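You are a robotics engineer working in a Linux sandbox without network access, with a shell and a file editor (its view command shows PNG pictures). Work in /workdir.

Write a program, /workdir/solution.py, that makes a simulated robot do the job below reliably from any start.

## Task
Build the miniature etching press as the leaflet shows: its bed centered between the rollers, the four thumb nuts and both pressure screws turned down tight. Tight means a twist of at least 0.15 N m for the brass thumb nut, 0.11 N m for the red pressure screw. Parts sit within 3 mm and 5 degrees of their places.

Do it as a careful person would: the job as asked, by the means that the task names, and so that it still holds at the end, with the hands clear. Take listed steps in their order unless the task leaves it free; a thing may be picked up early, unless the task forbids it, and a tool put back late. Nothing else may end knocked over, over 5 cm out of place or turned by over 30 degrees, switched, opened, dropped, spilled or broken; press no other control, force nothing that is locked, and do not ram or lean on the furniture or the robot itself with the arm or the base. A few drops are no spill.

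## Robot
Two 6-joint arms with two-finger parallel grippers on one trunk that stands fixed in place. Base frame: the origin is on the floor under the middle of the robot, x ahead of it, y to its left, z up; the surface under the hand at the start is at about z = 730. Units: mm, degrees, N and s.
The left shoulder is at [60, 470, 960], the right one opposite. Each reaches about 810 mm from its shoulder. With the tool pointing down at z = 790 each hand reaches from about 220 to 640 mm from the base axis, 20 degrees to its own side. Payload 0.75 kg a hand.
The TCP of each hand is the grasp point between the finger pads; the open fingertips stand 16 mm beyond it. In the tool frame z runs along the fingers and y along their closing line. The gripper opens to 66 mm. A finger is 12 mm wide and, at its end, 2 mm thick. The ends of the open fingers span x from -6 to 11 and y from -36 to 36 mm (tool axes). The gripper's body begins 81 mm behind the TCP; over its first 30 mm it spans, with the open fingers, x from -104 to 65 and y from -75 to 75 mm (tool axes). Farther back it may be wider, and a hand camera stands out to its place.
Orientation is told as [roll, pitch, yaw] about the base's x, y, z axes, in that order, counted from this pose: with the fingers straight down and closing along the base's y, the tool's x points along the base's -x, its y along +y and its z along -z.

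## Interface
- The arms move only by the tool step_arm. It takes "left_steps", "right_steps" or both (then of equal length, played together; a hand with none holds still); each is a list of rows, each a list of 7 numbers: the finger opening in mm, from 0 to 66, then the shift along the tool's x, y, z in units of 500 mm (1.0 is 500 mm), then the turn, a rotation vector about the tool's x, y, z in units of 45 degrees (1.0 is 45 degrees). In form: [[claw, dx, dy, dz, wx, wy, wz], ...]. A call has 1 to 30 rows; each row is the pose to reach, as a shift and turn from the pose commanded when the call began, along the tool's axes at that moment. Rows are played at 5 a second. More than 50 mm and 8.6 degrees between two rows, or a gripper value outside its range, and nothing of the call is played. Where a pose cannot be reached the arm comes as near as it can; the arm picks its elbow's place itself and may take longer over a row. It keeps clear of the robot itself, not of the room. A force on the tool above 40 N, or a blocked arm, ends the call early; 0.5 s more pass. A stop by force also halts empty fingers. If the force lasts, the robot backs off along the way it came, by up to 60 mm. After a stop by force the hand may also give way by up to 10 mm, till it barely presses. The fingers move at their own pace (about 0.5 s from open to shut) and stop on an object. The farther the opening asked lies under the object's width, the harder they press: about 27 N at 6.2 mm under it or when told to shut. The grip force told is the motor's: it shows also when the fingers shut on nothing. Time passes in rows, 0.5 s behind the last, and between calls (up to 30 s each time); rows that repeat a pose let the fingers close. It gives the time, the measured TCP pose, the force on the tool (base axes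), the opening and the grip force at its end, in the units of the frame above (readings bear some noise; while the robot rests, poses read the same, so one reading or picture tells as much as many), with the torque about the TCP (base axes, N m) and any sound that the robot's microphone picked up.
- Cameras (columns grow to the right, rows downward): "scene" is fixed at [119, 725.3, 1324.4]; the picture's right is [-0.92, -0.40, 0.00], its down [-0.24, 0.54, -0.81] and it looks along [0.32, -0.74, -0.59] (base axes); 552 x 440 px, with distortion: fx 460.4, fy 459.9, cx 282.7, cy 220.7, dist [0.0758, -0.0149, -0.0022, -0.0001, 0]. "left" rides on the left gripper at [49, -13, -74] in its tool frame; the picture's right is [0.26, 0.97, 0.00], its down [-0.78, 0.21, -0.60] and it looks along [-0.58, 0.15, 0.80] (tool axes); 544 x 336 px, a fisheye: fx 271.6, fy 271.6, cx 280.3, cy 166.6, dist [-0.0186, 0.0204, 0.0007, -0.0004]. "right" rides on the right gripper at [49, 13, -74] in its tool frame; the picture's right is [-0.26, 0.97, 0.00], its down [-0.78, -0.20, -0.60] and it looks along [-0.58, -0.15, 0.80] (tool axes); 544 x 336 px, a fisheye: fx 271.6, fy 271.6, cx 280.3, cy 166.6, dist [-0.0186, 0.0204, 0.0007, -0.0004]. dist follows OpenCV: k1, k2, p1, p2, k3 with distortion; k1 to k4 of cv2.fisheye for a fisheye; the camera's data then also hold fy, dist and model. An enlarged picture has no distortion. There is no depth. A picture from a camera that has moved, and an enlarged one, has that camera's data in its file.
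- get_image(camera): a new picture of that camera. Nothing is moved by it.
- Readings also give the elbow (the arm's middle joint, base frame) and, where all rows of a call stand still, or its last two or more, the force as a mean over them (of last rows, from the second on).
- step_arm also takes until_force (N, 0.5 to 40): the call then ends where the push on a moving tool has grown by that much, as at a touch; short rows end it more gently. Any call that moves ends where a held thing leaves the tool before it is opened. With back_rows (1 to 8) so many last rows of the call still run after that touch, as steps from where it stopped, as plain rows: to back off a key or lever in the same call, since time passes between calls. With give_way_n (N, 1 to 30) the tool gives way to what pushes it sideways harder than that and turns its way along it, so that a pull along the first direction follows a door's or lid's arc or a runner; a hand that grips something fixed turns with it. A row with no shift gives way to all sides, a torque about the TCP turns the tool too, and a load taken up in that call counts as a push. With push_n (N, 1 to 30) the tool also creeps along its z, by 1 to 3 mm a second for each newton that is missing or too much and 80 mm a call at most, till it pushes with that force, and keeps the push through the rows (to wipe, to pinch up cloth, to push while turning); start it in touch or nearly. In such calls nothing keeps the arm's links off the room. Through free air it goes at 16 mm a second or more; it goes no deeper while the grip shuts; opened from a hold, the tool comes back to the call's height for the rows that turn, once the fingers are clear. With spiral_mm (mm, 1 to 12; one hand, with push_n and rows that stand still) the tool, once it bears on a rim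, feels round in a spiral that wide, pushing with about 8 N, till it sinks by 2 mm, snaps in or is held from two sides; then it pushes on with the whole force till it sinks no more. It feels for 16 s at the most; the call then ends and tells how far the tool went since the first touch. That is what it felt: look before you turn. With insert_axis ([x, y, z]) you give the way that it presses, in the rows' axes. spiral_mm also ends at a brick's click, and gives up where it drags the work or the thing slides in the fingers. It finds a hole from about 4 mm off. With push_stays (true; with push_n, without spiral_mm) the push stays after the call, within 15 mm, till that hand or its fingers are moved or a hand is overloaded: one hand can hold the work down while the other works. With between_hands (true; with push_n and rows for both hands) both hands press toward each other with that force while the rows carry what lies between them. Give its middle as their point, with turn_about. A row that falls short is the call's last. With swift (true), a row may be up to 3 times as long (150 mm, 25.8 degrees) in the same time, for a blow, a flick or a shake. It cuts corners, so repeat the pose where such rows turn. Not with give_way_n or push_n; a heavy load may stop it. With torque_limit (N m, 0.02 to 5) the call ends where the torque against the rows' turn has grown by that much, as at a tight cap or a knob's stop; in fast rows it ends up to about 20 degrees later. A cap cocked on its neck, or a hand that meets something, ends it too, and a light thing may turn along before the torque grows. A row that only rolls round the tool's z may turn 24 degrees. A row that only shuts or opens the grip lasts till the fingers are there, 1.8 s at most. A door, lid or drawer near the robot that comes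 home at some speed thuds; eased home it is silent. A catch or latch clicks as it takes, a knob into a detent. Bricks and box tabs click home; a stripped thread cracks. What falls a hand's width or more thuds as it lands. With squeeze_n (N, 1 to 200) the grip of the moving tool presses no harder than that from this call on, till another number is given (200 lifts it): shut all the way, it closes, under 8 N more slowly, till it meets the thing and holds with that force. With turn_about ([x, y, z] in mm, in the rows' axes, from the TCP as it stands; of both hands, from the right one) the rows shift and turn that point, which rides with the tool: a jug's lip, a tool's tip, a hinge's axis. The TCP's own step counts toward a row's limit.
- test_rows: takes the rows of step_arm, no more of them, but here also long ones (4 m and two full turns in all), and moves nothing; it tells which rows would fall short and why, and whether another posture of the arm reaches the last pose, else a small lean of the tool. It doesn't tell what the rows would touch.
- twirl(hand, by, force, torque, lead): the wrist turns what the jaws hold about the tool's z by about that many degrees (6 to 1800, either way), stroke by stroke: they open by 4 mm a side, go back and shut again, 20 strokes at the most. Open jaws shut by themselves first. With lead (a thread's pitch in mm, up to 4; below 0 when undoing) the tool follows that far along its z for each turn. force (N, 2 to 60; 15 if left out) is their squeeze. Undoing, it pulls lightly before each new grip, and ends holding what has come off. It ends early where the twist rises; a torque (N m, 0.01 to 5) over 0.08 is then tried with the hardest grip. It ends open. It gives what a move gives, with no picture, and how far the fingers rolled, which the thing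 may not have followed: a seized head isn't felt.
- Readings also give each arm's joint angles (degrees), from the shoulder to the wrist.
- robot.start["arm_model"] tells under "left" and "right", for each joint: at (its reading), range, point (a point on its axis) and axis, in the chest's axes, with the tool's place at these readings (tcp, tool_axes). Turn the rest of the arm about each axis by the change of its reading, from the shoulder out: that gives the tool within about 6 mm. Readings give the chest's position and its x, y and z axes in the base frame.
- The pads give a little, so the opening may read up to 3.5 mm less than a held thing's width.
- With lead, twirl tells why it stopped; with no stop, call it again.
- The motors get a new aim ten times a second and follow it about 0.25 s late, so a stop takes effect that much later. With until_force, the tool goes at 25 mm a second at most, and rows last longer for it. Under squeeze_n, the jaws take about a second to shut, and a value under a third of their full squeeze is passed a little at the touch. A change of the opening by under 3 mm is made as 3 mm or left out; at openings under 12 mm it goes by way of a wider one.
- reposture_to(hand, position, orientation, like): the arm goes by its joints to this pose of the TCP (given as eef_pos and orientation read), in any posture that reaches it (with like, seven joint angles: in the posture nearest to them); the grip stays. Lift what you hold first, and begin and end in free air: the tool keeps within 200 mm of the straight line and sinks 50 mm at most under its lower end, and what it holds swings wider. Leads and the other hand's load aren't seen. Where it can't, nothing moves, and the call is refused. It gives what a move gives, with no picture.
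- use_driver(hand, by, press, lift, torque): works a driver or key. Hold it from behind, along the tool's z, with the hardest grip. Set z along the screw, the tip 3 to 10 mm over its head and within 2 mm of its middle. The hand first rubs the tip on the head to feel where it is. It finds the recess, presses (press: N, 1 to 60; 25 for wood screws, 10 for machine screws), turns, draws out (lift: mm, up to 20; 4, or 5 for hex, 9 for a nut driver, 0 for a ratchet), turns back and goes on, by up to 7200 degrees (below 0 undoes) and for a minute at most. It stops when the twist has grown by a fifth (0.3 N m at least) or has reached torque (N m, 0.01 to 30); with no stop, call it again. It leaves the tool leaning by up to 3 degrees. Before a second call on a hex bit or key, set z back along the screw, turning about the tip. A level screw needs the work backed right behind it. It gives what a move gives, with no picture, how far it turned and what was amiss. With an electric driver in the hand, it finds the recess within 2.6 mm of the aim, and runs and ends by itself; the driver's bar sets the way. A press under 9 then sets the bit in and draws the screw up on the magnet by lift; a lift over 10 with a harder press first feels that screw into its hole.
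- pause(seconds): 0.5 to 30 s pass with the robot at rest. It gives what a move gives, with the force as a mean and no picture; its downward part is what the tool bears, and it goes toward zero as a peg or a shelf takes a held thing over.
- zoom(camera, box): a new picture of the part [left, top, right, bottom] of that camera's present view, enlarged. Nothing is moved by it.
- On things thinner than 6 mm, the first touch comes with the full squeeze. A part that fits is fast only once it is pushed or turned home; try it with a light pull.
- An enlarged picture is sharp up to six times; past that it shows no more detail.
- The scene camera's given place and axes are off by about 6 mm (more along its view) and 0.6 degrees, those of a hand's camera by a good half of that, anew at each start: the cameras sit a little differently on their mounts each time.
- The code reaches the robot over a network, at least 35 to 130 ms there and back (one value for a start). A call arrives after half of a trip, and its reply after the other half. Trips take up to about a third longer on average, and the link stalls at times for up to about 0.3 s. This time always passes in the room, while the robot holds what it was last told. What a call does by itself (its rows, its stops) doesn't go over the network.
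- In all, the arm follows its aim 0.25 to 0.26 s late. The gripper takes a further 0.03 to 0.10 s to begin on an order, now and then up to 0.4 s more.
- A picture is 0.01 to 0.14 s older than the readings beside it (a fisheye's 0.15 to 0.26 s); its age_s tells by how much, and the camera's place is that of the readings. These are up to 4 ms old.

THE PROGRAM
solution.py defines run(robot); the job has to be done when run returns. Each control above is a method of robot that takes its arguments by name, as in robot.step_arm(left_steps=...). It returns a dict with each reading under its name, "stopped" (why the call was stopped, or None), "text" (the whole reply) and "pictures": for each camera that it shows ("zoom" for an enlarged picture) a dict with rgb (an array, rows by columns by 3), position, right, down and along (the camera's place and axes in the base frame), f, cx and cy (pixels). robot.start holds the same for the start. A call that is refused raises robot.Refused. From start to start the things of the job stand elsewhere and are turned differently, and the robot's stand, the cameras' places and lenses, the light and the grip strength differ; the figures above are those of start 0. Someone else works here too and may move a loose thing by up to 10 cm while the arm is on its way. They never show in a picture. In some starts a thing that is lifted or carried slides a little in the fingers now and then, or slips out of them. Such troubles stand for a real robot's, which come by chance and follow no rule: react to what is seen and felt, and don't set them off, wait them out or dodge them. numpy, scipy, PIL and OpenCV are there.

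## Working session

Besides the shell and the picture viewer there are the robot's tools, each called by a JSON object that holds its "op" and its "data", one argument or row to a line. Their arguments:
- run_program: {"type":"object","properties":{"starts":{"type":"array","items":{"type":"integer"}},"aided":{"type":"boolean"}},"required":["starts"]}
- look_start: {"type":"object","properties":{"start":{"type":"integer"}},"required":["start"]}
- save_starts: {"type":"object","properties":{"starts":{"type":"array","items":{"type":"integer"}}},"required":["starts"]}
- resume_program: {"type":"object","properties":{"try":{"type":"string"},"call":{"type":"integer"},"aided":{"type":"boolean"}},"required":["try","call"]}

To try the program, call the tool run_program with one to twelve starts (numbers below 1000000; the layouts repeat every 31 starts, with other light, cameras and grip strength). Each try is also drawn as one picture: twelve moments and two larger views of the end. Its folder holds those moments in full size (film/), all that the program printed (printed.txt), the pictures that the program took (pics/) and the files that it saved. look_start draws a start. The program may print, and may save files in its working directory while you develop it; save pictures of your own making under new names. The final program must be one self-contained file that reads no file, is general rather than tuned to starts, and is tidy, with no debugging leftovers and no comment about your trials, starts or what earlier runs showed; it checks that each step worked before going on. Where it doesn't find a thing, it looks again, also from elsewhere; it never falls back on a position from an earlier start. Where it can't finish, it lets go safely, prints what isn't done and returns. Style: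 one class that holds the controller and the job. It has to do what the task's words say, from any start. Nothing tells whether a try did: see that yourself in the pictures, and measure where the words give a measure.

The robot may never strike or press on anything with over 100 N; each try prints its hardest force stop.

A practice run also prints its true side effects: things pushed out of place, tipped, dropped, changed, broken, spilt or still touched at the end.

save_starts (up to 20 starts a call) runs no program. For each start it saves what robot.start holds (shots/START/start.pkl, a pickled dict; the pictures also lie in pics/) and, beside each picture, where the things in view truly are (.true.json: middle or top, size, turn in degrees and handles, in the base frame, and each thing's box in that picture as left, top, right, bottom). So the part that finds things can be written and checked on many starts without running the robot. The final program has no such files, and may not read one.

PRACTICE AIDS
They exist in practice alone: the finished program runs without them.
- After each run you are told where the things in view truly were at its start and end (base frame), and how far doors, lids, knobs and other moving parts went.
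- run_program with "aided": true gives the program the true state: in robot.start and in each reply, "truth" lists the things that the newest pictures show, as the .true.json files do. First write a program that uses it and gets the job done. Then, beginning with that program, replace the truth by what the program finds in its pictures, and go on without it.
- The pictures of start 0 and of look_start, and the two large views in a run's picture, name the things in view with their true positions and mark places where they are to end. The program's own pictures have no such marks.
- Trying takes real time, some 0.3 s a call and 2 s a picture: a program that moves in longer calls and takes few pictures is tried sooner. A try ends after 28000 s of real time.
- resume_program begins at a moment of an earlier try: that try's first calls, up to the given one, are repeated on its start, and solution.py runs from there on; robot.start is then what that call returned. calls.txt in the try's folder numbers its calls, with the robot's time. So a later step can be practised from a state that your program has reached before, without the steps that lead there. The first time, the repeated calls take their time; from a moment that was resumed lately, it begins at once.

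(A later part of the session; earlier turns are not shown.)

```bash
cd /workdir; cat src/a_geo.py src/b_shape.py
```

```text
"""Builds the miniature etching press with two soft arms, guided by the hand cameras.

Poses are 4x4 matrices in mm; angles are in degrees.
"""
import re
from functools import lru_cache
from itertools import product
from types import SimpleNamespace as Record

import cv2
import numpy as np
from scipy.optimize import least_squares
from scipy.spatial import ConvexHull
from scipy.spatial.transform import Rotation

TABLE = 730.


# ---------------------------------------------------------------- poses

def rot(axis, degrees):
    c, s = np.cos(np.radians(degrees)), np.sin(np.radians(degrees))
    i, j = {'x': (1, 2), 'y': (2, 0), 'z': (0, 1)}[axis]
    pose = np.eye(4)
    pose[i, i], pose[i, j], pose[j, i], pose[j, j] = c, -s, s, c
    return pose


def shift(x=0., y=0., z=0.):
    pose = np.eye(4)
    pose[:3, 3] = x, y, z
    return pose


def twist(v):
    """The pose for a shift and a rotation vector."""
    pose = shift(*v[:3])
    pose[:3, :3] = Rotation.from_rotvec(np.array(v[3:], float), degrees=True).as_matrix()
    return pose


def untwist(pose):
    return np.r_[pose[:3, 3], Rotation.from_matrix(pose[:3, :3]).as_rotvec(degrees=True)]


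def inv(pose):
    back = np.eye(4)
    back[:3, :3] = pose[:3, :3].T
    back[:3, 3] = -pose[:3, :3].T @ pose[:3, 3]
    return back


def apply(pose, points):
    return np.asarray(points, float) @ pose[:3, :3].T + pose[:3, 3]


def unit(v):
    v = np.asarray(v, float)
    return v / (np.linalg.norm(v, axis=-1, keepdims=True) + 1e-12)


def norm(v):
    return float(np.linalg.norm(v))


def wrap(angle, period=360.):
    return (angle + period / 2) % period - period / 2


def angle(a, b):
    return float(np.degrees(np.arccos(np.clip(unit(a) @ unit(b), -1, 1))))


def heading(v):
    return float(np.degrees(np.arctan2(v[1], v[0])))


def placed(pose, position):
    """The same orientation at another position."""
    return shift(*(np.asarray(position, float) - pose[:3, 3])) @ pose


def aligned(pose, own, way):
    """The pose, turned about its origin as little as it takes to point its vector `own` along `way`."""
    now = pose[:3, :3] @ own
    return placed(twist([0, 0, 0, *unit(np.cross(now, way)) * angle(now, way)]) @ pose, pose[:3, 3])


def blend(a, b, share):
    return a @ twist(untwist(inv(a) @ b) * share)


UP = np.array([0., 0., 1.])
DOWN = rot('y', 180)
NUDGES = [twist(.01 * row) for row in np.eye(6)]


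# ---------------------------------------------------------------- the arms' links

UPPER_ARM, FOREARM, HAND = np.array([60., 0., 300.]), 300., 199.8
JOINT_LOW, JOINT_HIGH = np.array([-170, -95, 24, -165, 14, -168.]), np.array([170, 66, 170, 165, 120, 168.])


def shoulder(side):
    return np.array([60., 470. * side, 960.])


def forward(side, q):
    return (shift(*shoulder(side)) @ rot('z', -side * q[0]) @ rot('y', q[1]) @ shift(*UPPER_ARM) @ rot('y', q[2])
            @ shift(z=FOREARM) @ rot('z', -side * q[3]) @ rot('y', q[4]) @ rot('z', -side * q[5]) @ shift(z=HAND))


def wrist(side, pose):
    """The wrist as seen from the shoulder."""
    return pose[:3, 3] - HAND * pose[:3, 2] - shoulder(side)


def inverse(side, pose):
    w, upper = wrist(side, pose), norm(UPPER_ARM)
    crook = np.arctan2(UPPER_ARM[0], UPPER_ARM[2])
    bend = np.arccos(np.clip((w @ w - upper ** 2 - FOREARM ** 2) / (2 * upper * FOREARM), -1, 1))
    lean = np.arctan2(np.hypot(w[0], w[1]), w[2]) - np.arctan2(FOREARM * np.sin(bend), upper + FOREARM * np.cos(bend))
    rest = (rot('z', heading(w)) @ rot('y', np.degrees(lean + bend))).T @ pose
    return np.array([-side * heading(w), np.degrees(lean - crook), np.degrees(bend + crook), -side * heading(rest[:2, 2]),
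                     angle(rest[:3, 2], UP), -side * heading([-rest[2, 0], rest[2, 1]])])


# ---------------------------------------------------------------- shapes made of convex pieces

def piece(corners=None, lines=(), rings=(), rods=()):
    hulls = [] if corners is None else [np.asarray(corners, float)]
    return Record(hulls=hulls, solids=[np.unique(ConvexHull(h).equations.round(5), axis=0) for h in hulls],
                  lines=list(lines), rings=list(rings), rods=list(rods))


def join(*pieces):
    shape = Record(**{key: sum((getattr(p, key) for p in pieces), []) for key in ('hulls', 'solids', 'lines', 'rings', 'rods')})
    shape.corners, shape.samples = np.concatenate(shape.hulls), {}
    shape.radius = np.linalg.norm(shape.corners, axis=1).max()
    return shape


def loft(a, b):
    """The solid between two outlines with matching corners."""
    a, b = np.array(a, float), np.array(b, float)
    return piece(np.r_[a, b], [line for i in range(len(a)) for line in ((a[i], a[i - 1]), (b[i], b[i - 1]), (a[i], b[i]))])


def prism(outline, y0, y1):
    return loft(*([(x, y, z) for x, z in outline] for y in (y0, y1)))


def block(x0, x1, y0, y1, z0, z1):
    return prism([(x0, z0), (x1, z0), (x1, z1), (x0, z1)], y0, y1)


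def circle(centre, axis, radius):
    u = unit(np.cross(axis, [1, .1, .2])) * radius
    return np.array(centre, float), u, np.cross(unit(axis), u)


def ring(centre, radius):
    return piece(rings=[circle(centre, UP, radius)])


def rod(a, b, radius, rims=(0, 1)):
    a, b = np.array(a, float), np.array(b, float)
    _, u, v = circle(a, b - a, radius)
    t = np.arange(16)[:, None] * np.pi / 8
    rim = np.cos(t) * u + np.sin(t) * v
    return piece(np.r_[a + rim, b + rim], rings=[((a, b)[i], u, v) for i in rims], rods=[(a, b, radius)])


def spaced(a, b, step):
    n = int(norm(b - a) / step + .5)
    return a + (b - a) * ((np.arange(n) + .75) / (n + .5))[:, None]


def edges(shape, step, eye=None):
    """Points on a shape's edges, and on the outlines of its rods as seen from eye, with their directions."""
    if step not in shape.samples:
        points = [spaced(a, b, step) for a, b in shape.lines]
        ways = [np.tile(unit(b - a), (len(p), 1)) for p, (a, b) in zip(points, shape.lines)]
        for centre, u, v in shape.rings:
            n = max(10, int(2 * np.pi * norm(u) / step))
            t = np.arange(n)[:, None] * 2 * np.pi / n
            points.append(centre + np.cos(t) * u + np.sin(t) * v)
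            ways.append(unit(np.cos(t) * v - np.sin(t) * u))
        shape.samples[step] = np.concatenate(points), np.concatenate(ways)
    points, ways = ([part] for part in shape.samples[step])
    for a, b, radius in shape.rods if eye is not None else ():
        axis, spine = unit(b - a), spaced(a, b, step)
        out = eye - a - axis * ((eye - a) @ axis)
        c = min(radius / (norm(out) + 1e-9), 1.)
        for s in (-1, 1):
            points.append(spine + radius * (c * unit(out) + s * np.sqrt(1 - c * c) * np.cross(axis, unit(out))))
            ways.append(np.tile(axis, (len(spine), 1)))
    return np.concatenate(points), np.concatenate(ways)


def hides(shape, points, eye, grow):
    """Which of the points the shape, grown by so much, hides from eye (all in its own axes)."""
    hidden = np.zeros(len(points), bool)
    for planes in shape.solids:
        near = points @ planes[:, :3].T + planes[:, 3] - grow
        slope = planes[:, :3] @ eye + planes[:, 3] - grow - near
        cut = -near / np.where(np.abs(slope) < 1e-9, 1e-9, slope)
        hidden |= np.where(slope < 0, cut, 0).max(1) < np.where(slope >= 0, cut, 1).min(1)
    return hidden


def gap(a, pose_a, b, pose_b, enough=25.):
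    """About how much room there is between two shapes; below zero they overlap."""
    room = enough
    for first, second, into in ((a, b, inv(pose_b) @ pose_a), (b, a, inv(pose_a) @ pose_b)):
        points = apply(into, np.r_[first.corners, edges(first, 4.)[0]])
        points = points[((points > second.corners.min(0) - room) & (points < second.corners.max(0) + room)).all(1)]
        for planes in second.solids if len(points) else ():
            room = min(room, (points @ planes[:, :3].T + planes[:, 3]).max(1).min())
    return room


def frame_shape():
    pieces = [block(-85, 85, -60, 60, 0, 9.5)]
    for y in (-1, 1):
        pieces.append(block(-10.6, 10.6, y * 36.2, y * 48, 9.5, 17.9))
        for x in (-1, 1):
            pieces += [prism([(x * 10.6, 9.5), (x * 48, 9.5), (x * 40, 82.2), (x * 10.6, 82.2)], y * 36.2, y * 48),
                       rod((x * 30, y * 42, 82.2), (x * 30, y * 42, 103), 2.9, rims=(0,)), ring((x * 30, y * 42, 104), 2.2),
                       block(x * 62.9, x * 73.6, y * 29.5, y * 35.7, 9.5, 47.2)]
    return join(*pieces, *(block(x * 62.2, x * 74, -29.5, 29.5, 9.5, 43.2) for x in (-1, 1)))


def bearing_shape(half, floor, throat, mouth, flare, up):
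    """A flanged U whose mouth points along up * z; floor and flare are heights from its back."""
    back, top = -up * half, up * half
    pieces = []
    for y0, y1, x in ((-9.5, -6.5, 13.9), (6.5, 9.5, 13.9), (-6.5, 6.5, 10.)):
        pieces.append(block(-x, x, y0, y1, back, back + up * floor))
        pieces += [prism([(s * throat, back + up * floor), (s * x, back + up * floor), (s * x, top), (s * mouth, top),
                          (s * throat, back + up * flare)], y0, y1) for s in (-1, 1)]
    return join(*pieces)


def bridge_shape():
    return join(block(-42, 42, -8, 8, -5, 4.9), rod((0, 0, 4.9), (0, 0, 8.1), 6.8), ring((0, 0, 8.1), 2.75),
                ring((0, 0, 8.1), 4.05), *(ring((x, 0, z), 3.43) for x in (-30, 30) for z in (-5, 4.9)))


def nut_shape():
    return join(rod((0, 0, -7), (0, 0, -2), 5.25, rims=(0,)), rod((0, 0, -2), (0, 0, 6.2), 10.),
                ring((0, 0, 7), 9.2), ring((0, 0, 7), 4.12), ring((0, 0, 6.2), 3.3))


def screw_shape():
    return join(rod((0, 0, -22), (0, 0, -6), 3., rims=(0,)), rod((0, 0, -6), (0, 0, 12), 6., rims=(0,)),
                rod((0, 0, 12), (0, 0, 21.1), 13.), ring((0, 0, 22), 12.13))


def roller_shape(wheel):
    pieces = [rod((0, -31, 0), (0, 31, 0), 13.), rod((0, 31, 0), (0, 53.7, 0), 4.95, rims=(1,)),
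              rod((0, -31, 0), (0, -62 if wheel else -53.7, 0), 4.95, rims=(1,))]
    return join(*pieces, *[rod((0, -62, 0), (0, -73.8, 0), 21.2)] * wheel)


def finger_point(x, up, side, opening, outer):
    return np.array([x, side * (opening / 2 + (min(1.6 + .44 * up, 16 + .12 * up) if outer else .05 + .095 * up)), 16 - up])


def finger_outline(up, back, front, side, opening):
    return [finger_point(x, up, side, opening, outer) for x, outer in ((back, 0), (front, 0), (front, 1), (back, 1))]


def tip_shape(opening):
    """The tapering ends of both fingers, in the tool's axes."""
    pieces = []
    for side in (-1, 1):
        a, b = (finger_outline(up, -1.5 - .344 * up, 8.4 + .2 * up, side, opening) for up in (0, 42))
        window = [(finger_point(2.35, 18, side, opening, 0), finger_point(x, 42, side, opening, 0)) for x in (7.25, -6.05)]
        pieces.append(piece(a + b, [*zip(a, b), *window, (a[0], a[1]), (a[1], a[2])]))
    return join(*pieces)


@lru_cache(None)
def finger_shape(opening):
    levels = (42, -16, 17), (49, -18, 19), (56, -20, 26.5), (66, -23, 28.5), (80, -24, 17), (97, -22, 20)
    return join(tip_shape(opening), *(loft(finger_outline(*low, side, opening), finger_outline(*high, side, opening))
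                                      for side in (-1, 1) for low, high in zip(levels, levels[1:])))


@lru_cache(None)
def hand_shape(opening):
    """Fingers, their rail, the wrist, the camera and the housing opposite it."""
    return join(finger_shape(opening), block(-22, 22, -75, 75, -108, -81), block(-28, 28, -32, 32, -200, -108),
                block(40, 65, -23, 23, -94, -68), block(-104, -28, -28, 28, -155, -105))


def rest_shape():
    return join(block(-62, 62, -58, 58, 0, 6), *(block(-55, 55, y - 3, y + 3, 6, 20) for y in (-43, 43)),
                *(block(x - 3.9, x + 3.9, y - 3, y + 3, 20, 26.6) for x in (-43.6, -24.4, 24.4, 43.6) for y in (-43, 43)))


def screw_block_shape():
    return join(block(-50, 50, -18, 18, 0, 22), *(ring((x, 0, 22), 3.6) for x in (-26, 26)))


def grasps(point, width, turn=0, tilts=(0,), cost=0., lead=3.4, deep=0., skews=(0,)):
    """Tool poses in a thing's axes with the fingertips at a point, closing along its y axis turned by `turn`.

    Fingers that come askew turn the thing square as they shut.
    """
    tools = [shift(*point) @ rot('z', turn) @ rot('y', tilt) @ DOWN @ rot('z', flip) @ shift(-lead, 0, deep - 16)
             for tilt in tilts for flip in (0, 180)]
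    return [Record(tool=rot('z', skew) @ tool, grip=inv(tool), width=width, cost=cost + abs(skew) / 3) for tool in tools for skew in skews]


def lying(height, axis='x', degrees=0.):
    return shift(z=height) @ rot(axis, degrees)


ALL_ROUND, HALF_TURN = range(0, 360, 10), [np.eye(4), rot('z', 180)]
SPINS, ROLLS = [rot('z', a) for a in range(0, 360, 15)], [rot('y', a) for a in ALL_ROUND]
ROLLER_TILTS, SKEWS = (0, -10, 10, -20, 20), (0, -10, 10, -20, 20)

# The sorts of things. area: of its patch of colour in mm^2; middle: of that patch; alike: turns that leave it the same;
# rests: the ways it can lie, the usual one first; grasps: for putting it in place; handles: only for moving it about.
FRAME = Record(name='frame', shape=frame_shape(), colour='blue', tint=.6, merit=.6, count=1, area=(9000, 60000), middle=(0, 0, 30),
               alike=HALF_TURN, rests=[lying(0)], grasps=[], handles=[])
LOWER = Record(name='lower bearing', shape=bearing_shape(8.9, 6.6, 5.4, 7.6, 13.8, 1), colour='brass', tint=.5, merit=.6, count=2,
               area=(150, 1500), middle=(0, 0, 0), alike=HALF_TURN,
               rests=[lying(9), lying(9.5, 'x', 90), lying(14, 'y', 90), lying(9, 'x', 180)],
               grasps=grasps((0, 0, -5.5), 19, 0, (0, -10, 10)),
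               handles=grasps((0, 0, -5), 19, 0, ALL_ROUND, skews=SKEWS) + grasps((0, 7, 0), 27.8, 90, ALL_ROUND, 1, skews=SKEWS))
UPPER = Record(name='upper bearing', shape=bearing_shape(10.9, 9.4, 5.55, 8.65, 16, -1), colour='grey', tint=.3, merit=.6, count=2,
               area=(200, 1700), middle=(0, 0, 0), alike=HALF_TURN,
               rests=[lying(11), lying(9.5, 'x', 90), lying(14, 'y', 90), lying(11, 'x', 180)],
               grasps=grasps((0, 0, 5), 19, 0, (0, -10, 10)),
               handles=grasps((0, 0, 5), 19, 0, ALL_ROUND, skews=SKEWS) + grasps((0, 7, 0), 27.8, 90, ALL_ROUND, 1, skews=SKEWS))
BRIDGE = Record(name='bridge', shape=bridge_shape(), colour='blue', tint=.6, merit=.6, count=2, area=(350, 2800), middle=(0, 0, 0),
                alike=HALF_TURN, rests=[lying(5), lying(8, 'x', 90), lying(8, 'x', 180)],
                grasps=grasps((0, 0, -1.5), 16, 0, (0, -10, 10)),
                handles=grasps((0, 0, 0), 16, 0, ALL_ROUND, skews=SKEWS) + grasps((20, 0, 0), 16, 0, ALL_ROUND, .5))
NUT = Record(name='thumb nut', shape=nut_shape(), colour='brass', tint=.6, merit=.45, count=4, area=(40, 800), middle=(0, 0, 0), alike=SPINS,
             rests=[lying(7), lying(9.7, 'x', 90), lying(7, 'x', 180)],
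             grasps=grasps((0, 0, -1), 19.6, lead=1)[:1], handles=grasps((0, 0, 2), 19.4, 0, ALL_ROUND, deep=3), tight=.15)
SCREW = Record(name='pressure screw', shape=screw_shape(), colour='red', tint=.5, merit=.45, count=2, area=(150, 1200), middle=(0, 0, 17),
               alike=SPINS, rests=[lying(28), lying(7.5, 'x', 73), lying(22, 'x', 180)],
               grasps=grasps((0, 0, 13), 25.6, lead=1)[:1], handles=grasps((0, 0, 16.5), 25.4, 0, ALL_ROUND, deep=4.5), tight=.11)
WHEEL = Record(name='handwheel roller', shape=roller_shape(True), colour='red', tint=0., merit=.55, count=1, area=(300, 2200),
               middle=(0, -68, 0), alike=ROLLS, rests=[lying(15.6, 'x', -4.9)],
               grasps=grasps((0, -4, -4), 26, 90, ROLLER_TILTS), handles=[])
ROLLER = Record(name='plain roller', shape=roller_shape(False), colour='grey', tint=0., merit=.6, count=1, area=(500, 3500),
                middle=(0, 0, 0), alike=ROLLS + [rot('z', 180) @ roll for roll in ROLLS], rests=[lying(13)],
                grasps=grasps((0, 0, -4), 26, 90, ROLLER_TILTS), handles=[])
BED = Record(name='bed', shape=join(block(-95, 95, -29, 29, -4, 4)), colour='orange', tint=.6, merit=.55, count=1, area=(5000, 16000),
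             middle=(0, 0, 0), alike=HALF_TURN, rests=[lying(4)],
             grasps=grasps((55, 0, -1), 58, 0, (0, 10, 20)) + grasps((85, 0, -1), 58, 0, (0, -10, 10, 20), 3),
             handles=[grasp for x in (0, 30, 55, 85) for grasp in grasps((x, 0, -1), 58, 0, range(-40, 41, 10), x * x / 2000)])
REST = Record(name='roller rest', shape=rest_shape(), colour='wood', tint=.75, merit=.45, count=1, area=(2500, 20000), middle=(0, 0, 0),
              alike=HALF_TURN, rests=[lying(0)], grasps=[], handles=[])
BLOCK = Record(name='screw block', shape=screw_block_shape(), colour='wood', tint=.5, merit=.55, count=1, area=(900, 7000),
               middle=(0, 0, 15), alike=HALF_TURN, rests=[lying(0)], grasps=[], handles=[])
KINDS = FRAME, BED, BRIDGE, LOWER, UPPER, NUT, SCREW, WHEEL, ROLLER, BLOCK, REST


def seats(kind, places, height, entry, drop=0., slack=2.4):
    """Places in the frame's axes. A part first meets the frame at the height `entry`, is lowered till `drop` above its
    place, and counts as seated when seen within `slack` of it."""
    return [Record(kind=kind, pose=shift(x, y, height), entry=entry - height, drop=drop, slack=slack) for x, y in places]


MIDDLE, SIDES, STUDS = [(0, 0)], [(0, -42), (0, 42)], [(30, 42), (-30, 42), (30, -42), (-30, -42)]
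LAID = (seats(LOWER, SIDES, 26.9, 91.2) + seats(WHEEL, MIDDLE, 29.6, 49) + seats(BED, MIDDLE, 47.2, 51.3, slack=1.8)
        + seats(ROLLER, MIDDLE, 64.2, 66) + seats(UPPER, SIDES, 67.6, 93.2, 7) + seats(BRIDGE, SIDES, 87.2, 109))
SCREWED = seats(NUT, STUDS, 99.1, 111, 7, 3.2) + seats(SCREW, SIDES, 101, 117.2, 6.5, 3.2)
HOLES = seats(SCREW, [(-26, 0), (26, 0)], 28, 44, 1)
CRADLES = [shift(x, 0, 25) @ turn for x in (-34, 34) for turn in HALF_TURN]
PLATFORM = join(block(-100, 185, -700, 700, 600, 843))


def a_thing(kind, pose, host=None):
    """A thing on the table, or one that rides on a host and has its pose given in the host's axes."""
    return Record(kind=kind, pose=host.pose @ pose if host else pose, host=host, seat=pose if host else None, done=False)


def home_side(kind):
    """The side whose arm usually handles that kind."""
    return 1 if kind in (LOWER, UPPER, BRIDGE, BED) else -1


def nearest_alike(kind, pose, other):
    """Of the poses that put a thing just where `pose` does, the one turned most like `other`."""
    if kind.alike is SPINS:
        return aligned(placed(other, pose[:3, 3]), UP, pose[:3, 2])
    if kind in (WHEEL, ROLLER):
        way = pose[:3, 1] * (np.sign(pose[:3, 1] @ other[:3, 1]) if kind is ROLLER else 1)
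        return aligned(placed(other, pose[:3, 3]), [0, 1, 0], way)
    return max((pose @ turn for turn in kind.alike), key=lambda p: np.trace(p[:3, :3].T @ other[:3, :3]))


def difference(kind, pose, other):
    """How far apart two poses of a thing are, in mm and degrees."""
    way = untwist(inv(nearest_alike(kind, pose, other)) @ other)
    return norm(way[:3]), norm(way[3:])
```

```bash
cd /workdir; cat src/c_vis.py src/d_core.py
```

```text
# ---------------------------------------------------------------- pictures (points are in the camera's axes)

def make_view(picture):
    told = shift(*picture['position'])
    told[:3, :3] = Rotation.from_matrix(np.array([picture[k] for k in ('right', 'down', 'along')]).T).as_matrix()
    rgb = np.ascontiguousarray(picture['rgb'])
    r, g, b = np.moveaxis(np.log(cv2.GaussianBlur(rgb.astype(np.float32), (0, 0), .8) + 14), 2, 0)
    return Record(rgb=rgb, told=told, size=np.array(rgb.shape[1::-1]), tone=np.dstack([(r + g + b) / 3, 1.2 * (r - g), .9 * (b - g)]),
                  f=np.array([picture['f'], picture.get('fy', picture['f'])]), centre=np.array([picture['cx'], picture['cy']]),
                  fisheye=np.r_[picture['dist'][::-1], 1] if picture.get('model') == 'fisheye' else None, responses={})


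def project(view, points):
    p = np.atleast_2d(points)
    if view.fisheye is None:
        return p[:, :2] / np.maximum(p[:, 2:], 1.) * view.f + view.centre
    r = np.hypot(p[:, 0], p[:, 1]) + 1e-9
    t = np.arctan2(r, p[:, 2])
    return p[:, :2] * (t * np.polyval(view.fisheye, t * t) / r)[:, None] * view.f + view.centre


def rays(view, pixels):
    xy = (np.atleast_2d(pixels) - view.centre) / view.f
    if view.fisheye is None:
        return unit(np.c_[xy, np.ones(len(xy))])
    t = bent = np.linalg.norm(xy, axis=1, keepdims=True) + 1e-9
    for _ in range(5):
        t = bent / np.polyval(view.fisheye, t * t)
    return np.c_[xy / bent * np.sin(t), np.cos(t)]


def inside(view, pixels, margin=3):
    return ((pixels >= margin) & (pixels <= view.size - 1 - margin)).all(-1)


def visible(view, shape, pose, blockers, spacing=6.):
    """The edge points that the picture should show, their directions, and what share they are of the unhindered view."""
    eye = inv(pose)[:3, 3]
    step = float(2 ** (np.round(2 * np.log2(spacing * norm(pose[:3, 3]) / view.f[0])) / 2))
    points, ways = edges(shape, step, eye)
    facing = (np.abs((ways * unit(eye - points)).sum(1)) < .97) & ~hides(shape, points, eye, -.12)
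    seen = apply(pose, points)
    keep = facing & inside(view, project(view, seen)) & (seen[:, 2] > 15)
    for other, place, grow in blockers:
        back = inv(place)
        keep[keep] = ~hides(other, apply(back, seen[keep]), back[:3, 3], grow)
    return points[keep], ways[keep], keep.sum() / (facing.sum() + 1)


def normals_at(view, pose, points, ways):
    pixels = project(view, apply(pose, points))
    along = unit(project(view, apply(pose, points + .2 * ways)) - pixels)
    return pixels, np.c_[-along[:, 1], along[:, 0]]


def match(view, pixels, normals, reach):
    """For each edge point: how far along its normal the likeliest colour step lies, and how clear that step is."""
    offsets = np.arange(-np.ceil(reach) - 2, np.ceil(reach) + 2.1)
    profile = 0
    for side in (-1.5, 0, 1.5):
        at = (pixels[:, None] + normals[:, None] * offsets[:, None] + side * normals[:, None, ::-1] * [1, -1]).astype(np.float32)
        profile = profile + cv2.remap(view.tone, at[..., 0], at[..., 1], cv2.INTER_LINEAR, borderMode=cv2.BORDER_REPLICATE) / 3
    slope = np.linalg.norm(profile[:, 2:] - profile[:, :-2], axis=2) / 2
    left, mid, right = slope[:, :-2], slope[:, 1:-1], slope[:, 2:]
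    peak = (mid >= left) & (mid > right) & (mid > .012)
    offset = np.where(peak, offsets[2:-2] + .5 * (left - right) / np.minimum(left - 2 * mid + right, -1e-9), 0)
    trust = peak * np.minimum(mid / .07, 1) * (1 + np.minimum(mid, .3))
    best = np.argmax(trust / (1 + (offset / (.4 * reach)) ** 2), axis=1)
    return offset[np.arange(len(best)), best], trust[np.arange(len(best)), best]


def stiffness(slack, pose=np.eye(4)):
    """The weight of a prior, in the axes of a thing at pose, that is off by slack (shifts, then turns) in outer axes."""
    axes = np.kron(np.eye(2), pose[:3, :3])
    return axes.T @ np.diag(1 / np.array(slack, float) ** 2) @ axes


def fit(view, shape, pose, blockers, stiff, reaches, prior=None):
    """Refines a pose on the picture's edges, looking as many pixels to either side as reaches gives for each round."""
    prior, information = pose if prior is None else prior, stiff
    for turn, reach in enumerate(reaches):
        if turn % 2 == 0:
            points, ways, whole = visible(view, shape, pose, blockers)
        if len(points) < 12:
            return Record(pose=pose, score=0., points=points, whole=whole, information=information)
        pixels, normals = normals_at(view, pose, points, ways)
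        offset, trust = match(view, pixels, normals, reach)
        goal = (pixels * normals).sum(1) + offset
        for _ in range(3):
            place, *nudged = ((project(view, apply(pose @ n, points)) * normals).sum(1) for n in [np.eye(4), *NUDGES])
            jacobian = (np.array(nudged) - place).T / .01
            weight = .3 * trust / (1 + ((goal - place) / (.35 * reach)) ** 2) ** 2 * (2 / reach) ** 2
            information = jacobian.T @ (weight[:, None] * jacobian) + stiff
            pull = jacobian.T @ (weight * (goal - place)) - stiff @ untwist(inv(prior) @ pose)
            pose = pose @ twist(np.linalg.solve(information, pull))
    offset, trust = match(view, *normals_at(view, pose, points, ways), 3)
    score = float(np.mean(np.minimum(trust * 2, 1) * np.exp(-(offset / 2) ** 2)))
    return Record(pose=pose, score=score, points=points, whole=whole, information=information)


def polish(view, shape, found, blockers, stiff):
    """Tries to better a middling fit of a large thing by starting anew from poses around it."""
    for _ in range(3):
        if found.score > .8 or not len(found.points):
            break
        centre = shift(*found.points.mean(0))
        starts = [found.pose @ centre @ twist(sign * row) @ inv(centre) for row in np.diag([3, 3, 3, 1.5, 1.5, 1.5]) for sign in (-1, 1)]
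        best = max((fit(view, shape, pose, blockers, stiff, (12, 8, 5, 3, 2, 2)) for pose in starts), key=lambda other: other.score)
        if best.score < found.score + .02:
            break
        found = best
    return found


def responses(view, blur):
    """For eight edge directions: how near each pixel lies to such an edge."""
    if blur not in view.responses:
        gx, gy = (cv2.Sobel(view.tone, cv2.CV_32F, *d, scale=1 / 8) for d in ((1, 0), (0, 1)))
        xx, xy, yy = (gx * gx).sum(2), (gx * gy).sum(2), (gy * gy).sum(2)
        power = xx + yy + 1e-9
        strength = np.clip((np.sqrt(power) - .012) / .05, 0, 1)
        maps = []
        for k in range(8):
            c, s = np.cos(k * np.pi / 8), np.sin(k * np.pi / 8)
            layer = (strength * ((c * c * xx + 2 * c * s * xy + s * s * yy) / power) ** 6).astype(np.float32)
            maps.append(cv2.GaussianBlur(cv2.dilate(layer, np.ones((blur | 1,) * 2, np.uint8)), (0, 0), .6 * blur))
        view.responses[blur] = np.array(maps)
    return view.responses[blur]


def search(view, shape, poses, blockers, radius, blur=5, keep=3):
    """The best of the poses, each shifted across the line of sight by up to radius pixels."""
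    maps = np.pad(responses(view, blur), ((0, 0), (radius, radius), (radius, radius)))
    stride = max(1, blur * 3 // 4)
    grid = np.arange(-(radius // stride), radius // stride + 1) * stride
    found = []
    for pose in poses:
        points, ways, _ = visible(view, shape, pose, blockers, spacing=10.)
        if len(points) < 10:
            continue
        pixels, normals = normals_at(view, pose, points, ways)
        way = np.round(np.arctan2(normals[:, 1], normals[:, 0]) * 8 / np.pi).astype(int) % 8
        u, v = (np.round(pixels).astype(int) + radius).T
        score = maps[way[:, None, None], v[:, None, None] + grid[:, None], u[:, None, None] + grid].mean(0)
        dv, du = np.unravel_index(score.argmax(), score.shape)
        a, b = rays(view, [pixels.mean(0), pixels.mean(0) + [grid[du], grid[dv]]])
        found.append((score.max(), shift(*(b - a) * np.linalg.norm(apply(pose, points), axis=1).mean()) @ pose))
    return [pose for _, pose in sorted(found, key=lambda f: -f[0])[:keep]]


def colours(view, table):
    """A mask for each colour of the job, told from the table's own colour in this camera."""
    red, blue = view.tone[..., 1] - table[0], view.tone[..., 2] - table[1]
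    glare = (view.tone[..., 0] > 5.25) & (red > .06) & (red < .3) & (blue < 0)
    return {'table': (np.hypot(red, blue) < .065) & (view.tone[..., 0] > 3.9),
            'blue': (red < -.12) & (blue > .1),
            'brass': (blue < -.17) & (blue < -.85 * red) | glare,
            'wood': (red > .17) & (blue < -.3 * red) & (blue > -.85 * red) | glare,
            'orange': (red > .33) & (red < .85) & (blue > -.4 * red),
            'red': (red > .75) & (blue > -.3 * red),
            'grey': (np.hypot(red - .11, blue - .07) < .075) & (red + blue > .08)}


def share_on(mask, view, pose, points):
    """The share of a shape's points that fall on the mask."""
    u, v = np.clip(project(view, apply(pose, points)).round(), 0, view.size - 1).astype(int).T
    return mask[v, u].sum() / (len(points) + 1e-9)


def ground_points(view, camera, height=TABLE):
    """Where each pixel's ray meets the level at that height."""
    v, u = np.mgrid[:view.size[1], :view.size[0]]
    ways = rays(view, np.c_[u.ravel(), v.ravel()]) @ camera[:3, :3].T
    points = camera[:3, 3] + ways * ((height - camera[2, 3]) / np.minimum(ways[:, 2:], -.05))
    return points.reshape(*u.shape, 3)


def silhouette(view, shape, pose):
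    mask = np.zeros(view.size[::-1], np.uint8)
    for corners in shape.hulls:
        points = apply(pose, corners)
        if points[:, 2].min() > 5:
            cv2.fillConvexPoly(mask, cv2.convexHull(project(view, points).round().astype(np.int32)), 1)
    return mask > 0


def grown(mask, pixels):
    return cv2.dilate(mask.astype(np.uint8), cv2.getStructuringElement(cv2.MORPH_ELLIPSE, (2 * pixels + 1,) * 2)) > 0


# ---------------------------------------------------------------- the robot and the job

EYES = {'left': twist([48.8, -13.3, -73.8, -31.1, -24., 72.45]), 'right': twist([48.5, 11.7, -74.4, -25.6, -33.4, 100.8])}
DROOP = np.array([0, .5, .3, 0, .6, 0])
REACH, EASY = 594., 574.
CLEAR = TABLE + 150.
TOW_END = 312.
STROKE = 300.
CELL, MAP_CORNER, MAP_SIZE = 4., np.array([120., -600.]), (180, 300)


def cells_of(points):
    return ((points[..., :2] - MAP_CORNER) / CELL).astype(int)


class PressBuilder:
    """The controller for both arms, and the job."""

    def __init__(self, robot):
        self.robot, self.reading = robot, robot.start
        self.left, self.right = self.arms = [
            Record(name=name, side=side, slots=slots, eye=EYES[name], opening=66., held=None, grip=None,
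                   span=0., goal=None, droop=DROOP, command=None, lens=make_view(robot.start['pictures'][name]), table=None)
            for name, side, slots in (('left', 1, slice(0, 6)), ('right', -1, slice(6, 12)))]
        # What the joints' readings are off by, for both arms, then the frame's x, y and turn.
        self.belief = np.zeros(15)
        self.doubt = np.diag(np.r_[[2, 2, 2, 3.5, 3.5, 3.5] * 2, 50, 50, 20] ** 2)
        self.things, self.frame, self.middle, self.last_places = [], None, None, {}
        self.bare = np.zeros(MAP_SIZE, bool)

    # ------------------------------------------------------------ readings and motion

    def call(self, control, **arguments):
        reply = getattr(self.robot, control)(**arguments)
        if 'left_eef_pos' in reply:
            for arm in self.arms:
                key = arm.name + '_joint angles'
                moved = np.abs(np.subtract(reply[key], self.reading[key])).max()
                self.doubt[arm.slots, arm.slots] += np.eye(6) * min(.002 * moved, .1)
            self.reading = reply
        return reply

    def read_joints(self, arm):
        pose = shift(*self.reading[arm.name + '_eef_pos'])
        pose[:3, :3] = Rotation.from_euler('xyz', self.reading[arm.name + '_orientation'], degrees=True).as_matrix()
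        return inverse(arm.side, pose @ DOWN)

    def tool(self, arm):
        """Where the tool truly is."""
        return forward(arm.side, self.read_joints(arm) + self.belief[arm.slots])

    def camera(self, arm):
        return self.tool(arm) @ arm.eye

    def width(self, arm):
        return self.reading[arm.name + '_gripper_width']

    def reaches(self, arm, pose, limit=REACH):
        joints = inverse(arm.side, pose) - self.belief[arm.slots]
        return norm(wrist(arm.side, pose)) < limit and (joints > JOINT_LOW).all() and (joints < JOINT_HIGH).all()

    def drawn_in(self, arm, pose):
        """The pose, moved level toward the shoulder as far as it takes to be in reach."""
        x, y, z = wrist(arm.side, pose)
        over = np.hypot(x, y) - np.sqrt((REACH + 2) ** 2 - z * z)
        return shift(*unit([-x, -y]) * max(over, 0)) @ pose

    def aim(self, arm, pose, droop=None):
        """The command that brings the tool to this true pose."""
        return forward(arm.side, inverse(arm.side, pose) - self.belief[arm.slots] - (arm.droop if droop is None else droop))

    def learn_droop(self, arm, share=1.):
        arm.droop = arm.droop + share * (self.read_joints(arm) - inverse(arm.side, arm.command) - arm.droop)

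    def follow(self, arm, command, reply):
        """Keeps track of the command; after a move that ended early the robot holds the pose that it has reached."""
        arm.command, shortfalls = command, re.findall(r'short by ([\d.]+) mm', reply['text'])
        if reply['stopped'] or shortfalls and float(shortfalls[-1]) > 8:
            arm.command, arm.droop = forward(arm.side, self.read_joints(arm) - DROOP), DROOP
        if reply['stopped'] or shortfalls:
            raise RuntimeError(reply['stopped'] or 'a pose was out of reach')

    def play(self, arm, commands, **options):
        """Sends one row for each command."""
        for first in range(0, len(commands), 20):
            chunk = commands[first:first + 20]
            rows = [[float(arm.opening), *(untwist(inv(arm.command) @ c) / [500, 500, 500, 45, 45, 45]).tolist()] for c in chunk]
            self.follow(arm, chunk[-1], self.call('step_arm', **{arm.name + '_steps': rows}, **options))

    def glide(self, arm, poses, pace=12., rest=1, **options):
        """Moves along straight lines through true poses, by `pace` mm a row."""
        commands = [arm.command]
        for goal in (self.aim(arm, pose) for pose in poses):
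            start = commands[-1]
            way = untwist(inv(start) @ goal)
            count = int(max(norm(way[:3]) / pace, norm(way[3:]) / 6)) + 1
            commands += [blend(start, goal, (k + 1) / count) for k in range(count)]
        self.play(arm, commands[1:] + commands[-1:] * rest, **options)

    def reposture(self, arm, pose):
        """Goes to a true pose by the joints; this also makes the commanded pose known again."""
        command = self.aim(arm, pose)
        reply = self.call('reposture_to', hand=arm.name, position=command[:3, 3].tolist(),
                          orientation=Rotation.from_matrix((command @ DOWN)[:3, :3]).as_euler('xyz', degrees=True).tolist(),
                          like=np.insert(inverse(arm.side, command), 2, 0).tolist())
        self.follow(arm, command, reply)

    def lowest(self, arm, pose):
        points = np.r_[hand_shape(66).corners, apply(arm.grip, arm.held.kind.shape.corners) if arm.held else np.zeros((0, 3))]
        return apply(pose, points)[:, 2].min()

    def travel(self, arm, pose):
        other = self.right if arm is self.left else self.left
        if self.tool(other)[1, 3] * other.side < 380:
            self.park(other)
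        self.swing(arm, pose)

    def swing(self, arm, pose, level=CLEAR):
        """Goes up, across and down to a pose."""
        arm.droop = DROOP
        ends = [self.tool(arm), pose]
        for extra in range(0, 100, 10):
            start, goal = (self.drawn_in(arm, shift(z=max(0, level + extra - self.lowest(arm, p))) @ p) for p in ends)
            way = np.linspace(inverse(arm.side, start), inverse(arm.side, goal), 9)
            if min(self.lowest(arm, forward(arm.side, q)) for q in way) > level - 8:
                break
        if start[2, 3] > ends[0][2, 3] + 8:
            self.glide(arm, [self.drawn_in(arm, placed(ends[0], [*ends[0][:2, 3], start[2, 3]]))], 30, 0)
        self.reposture(arm, goal)
        self.glide(arm, [pose], 25)

    def park(self, arm):
        self.swing(arm, shift(330, 450 * arm.side, TABLE + 230) @ DOWN)

    def set_opening(self, arm, opening, **options):
        arm.opening = opening
        self.play(arm, [arm.command], **options)

    def hop(self, arm, pose, rise=30., share=1.):
        """Comes down on a pose from above, always the same way, so that the joints' friction repeats and can be learnt."""
        out = unit([*wrist(arm.side, pose)[:2], 0])
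        above = self.drawn_in(arm, shift(z=rise) @ pose)
        aside = shift(*(15 * UP + 8 * np.cross(UP, out) - 12 * out)) @ above
        if not self.is_free(arm, aside, self.width(arm), arm.held):
            aside = shift(z=15) @ above
        self.glide(arm, [above, self.drawn_in(arm, aside), above, pose], 8)
        self.learn_droop(arm, share)

    def sink(self, arm, depth, press=5.):
        """Goes straight down by depth, asking for at most `press` mm more; returns how far short it stays."""
        level, asked, short = self.tool(arm)[2, 3] - depth, 0., depth
        while short > .6 and asked < depth + press - .5 and asked - (depth - short) < press + 2:
            step = min(max(short, 1.5), depth + press - asked, 15)
            count = int(step / 3) + 1
            self.play(arm, [shift(z=-step * (k + 1) / count) @ arm.command for k in range(count)])
            asked, short = asked + step, self.tool(arm)[2, 3] - level
        return short

    def rise(self, arm, height):
        """Goes straight up; the first row takes up the joints' friction, which would else swing the fingers inward."""
        here = self.tool(arm)
        droop = np.array([0, norm(wrist(arm.side, here)) / 235, .95, 0, -.1, 0])
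        commands = [self.aim(arm, self.drawn_in(arm, shift(z=z) @ here), droop) for z in np.r_[0, 3, 7, np.arange(12, height, 10), height] if z <= height]
        self.play(arm, [blend(arm.command, commands[0], .5), *commands])
```

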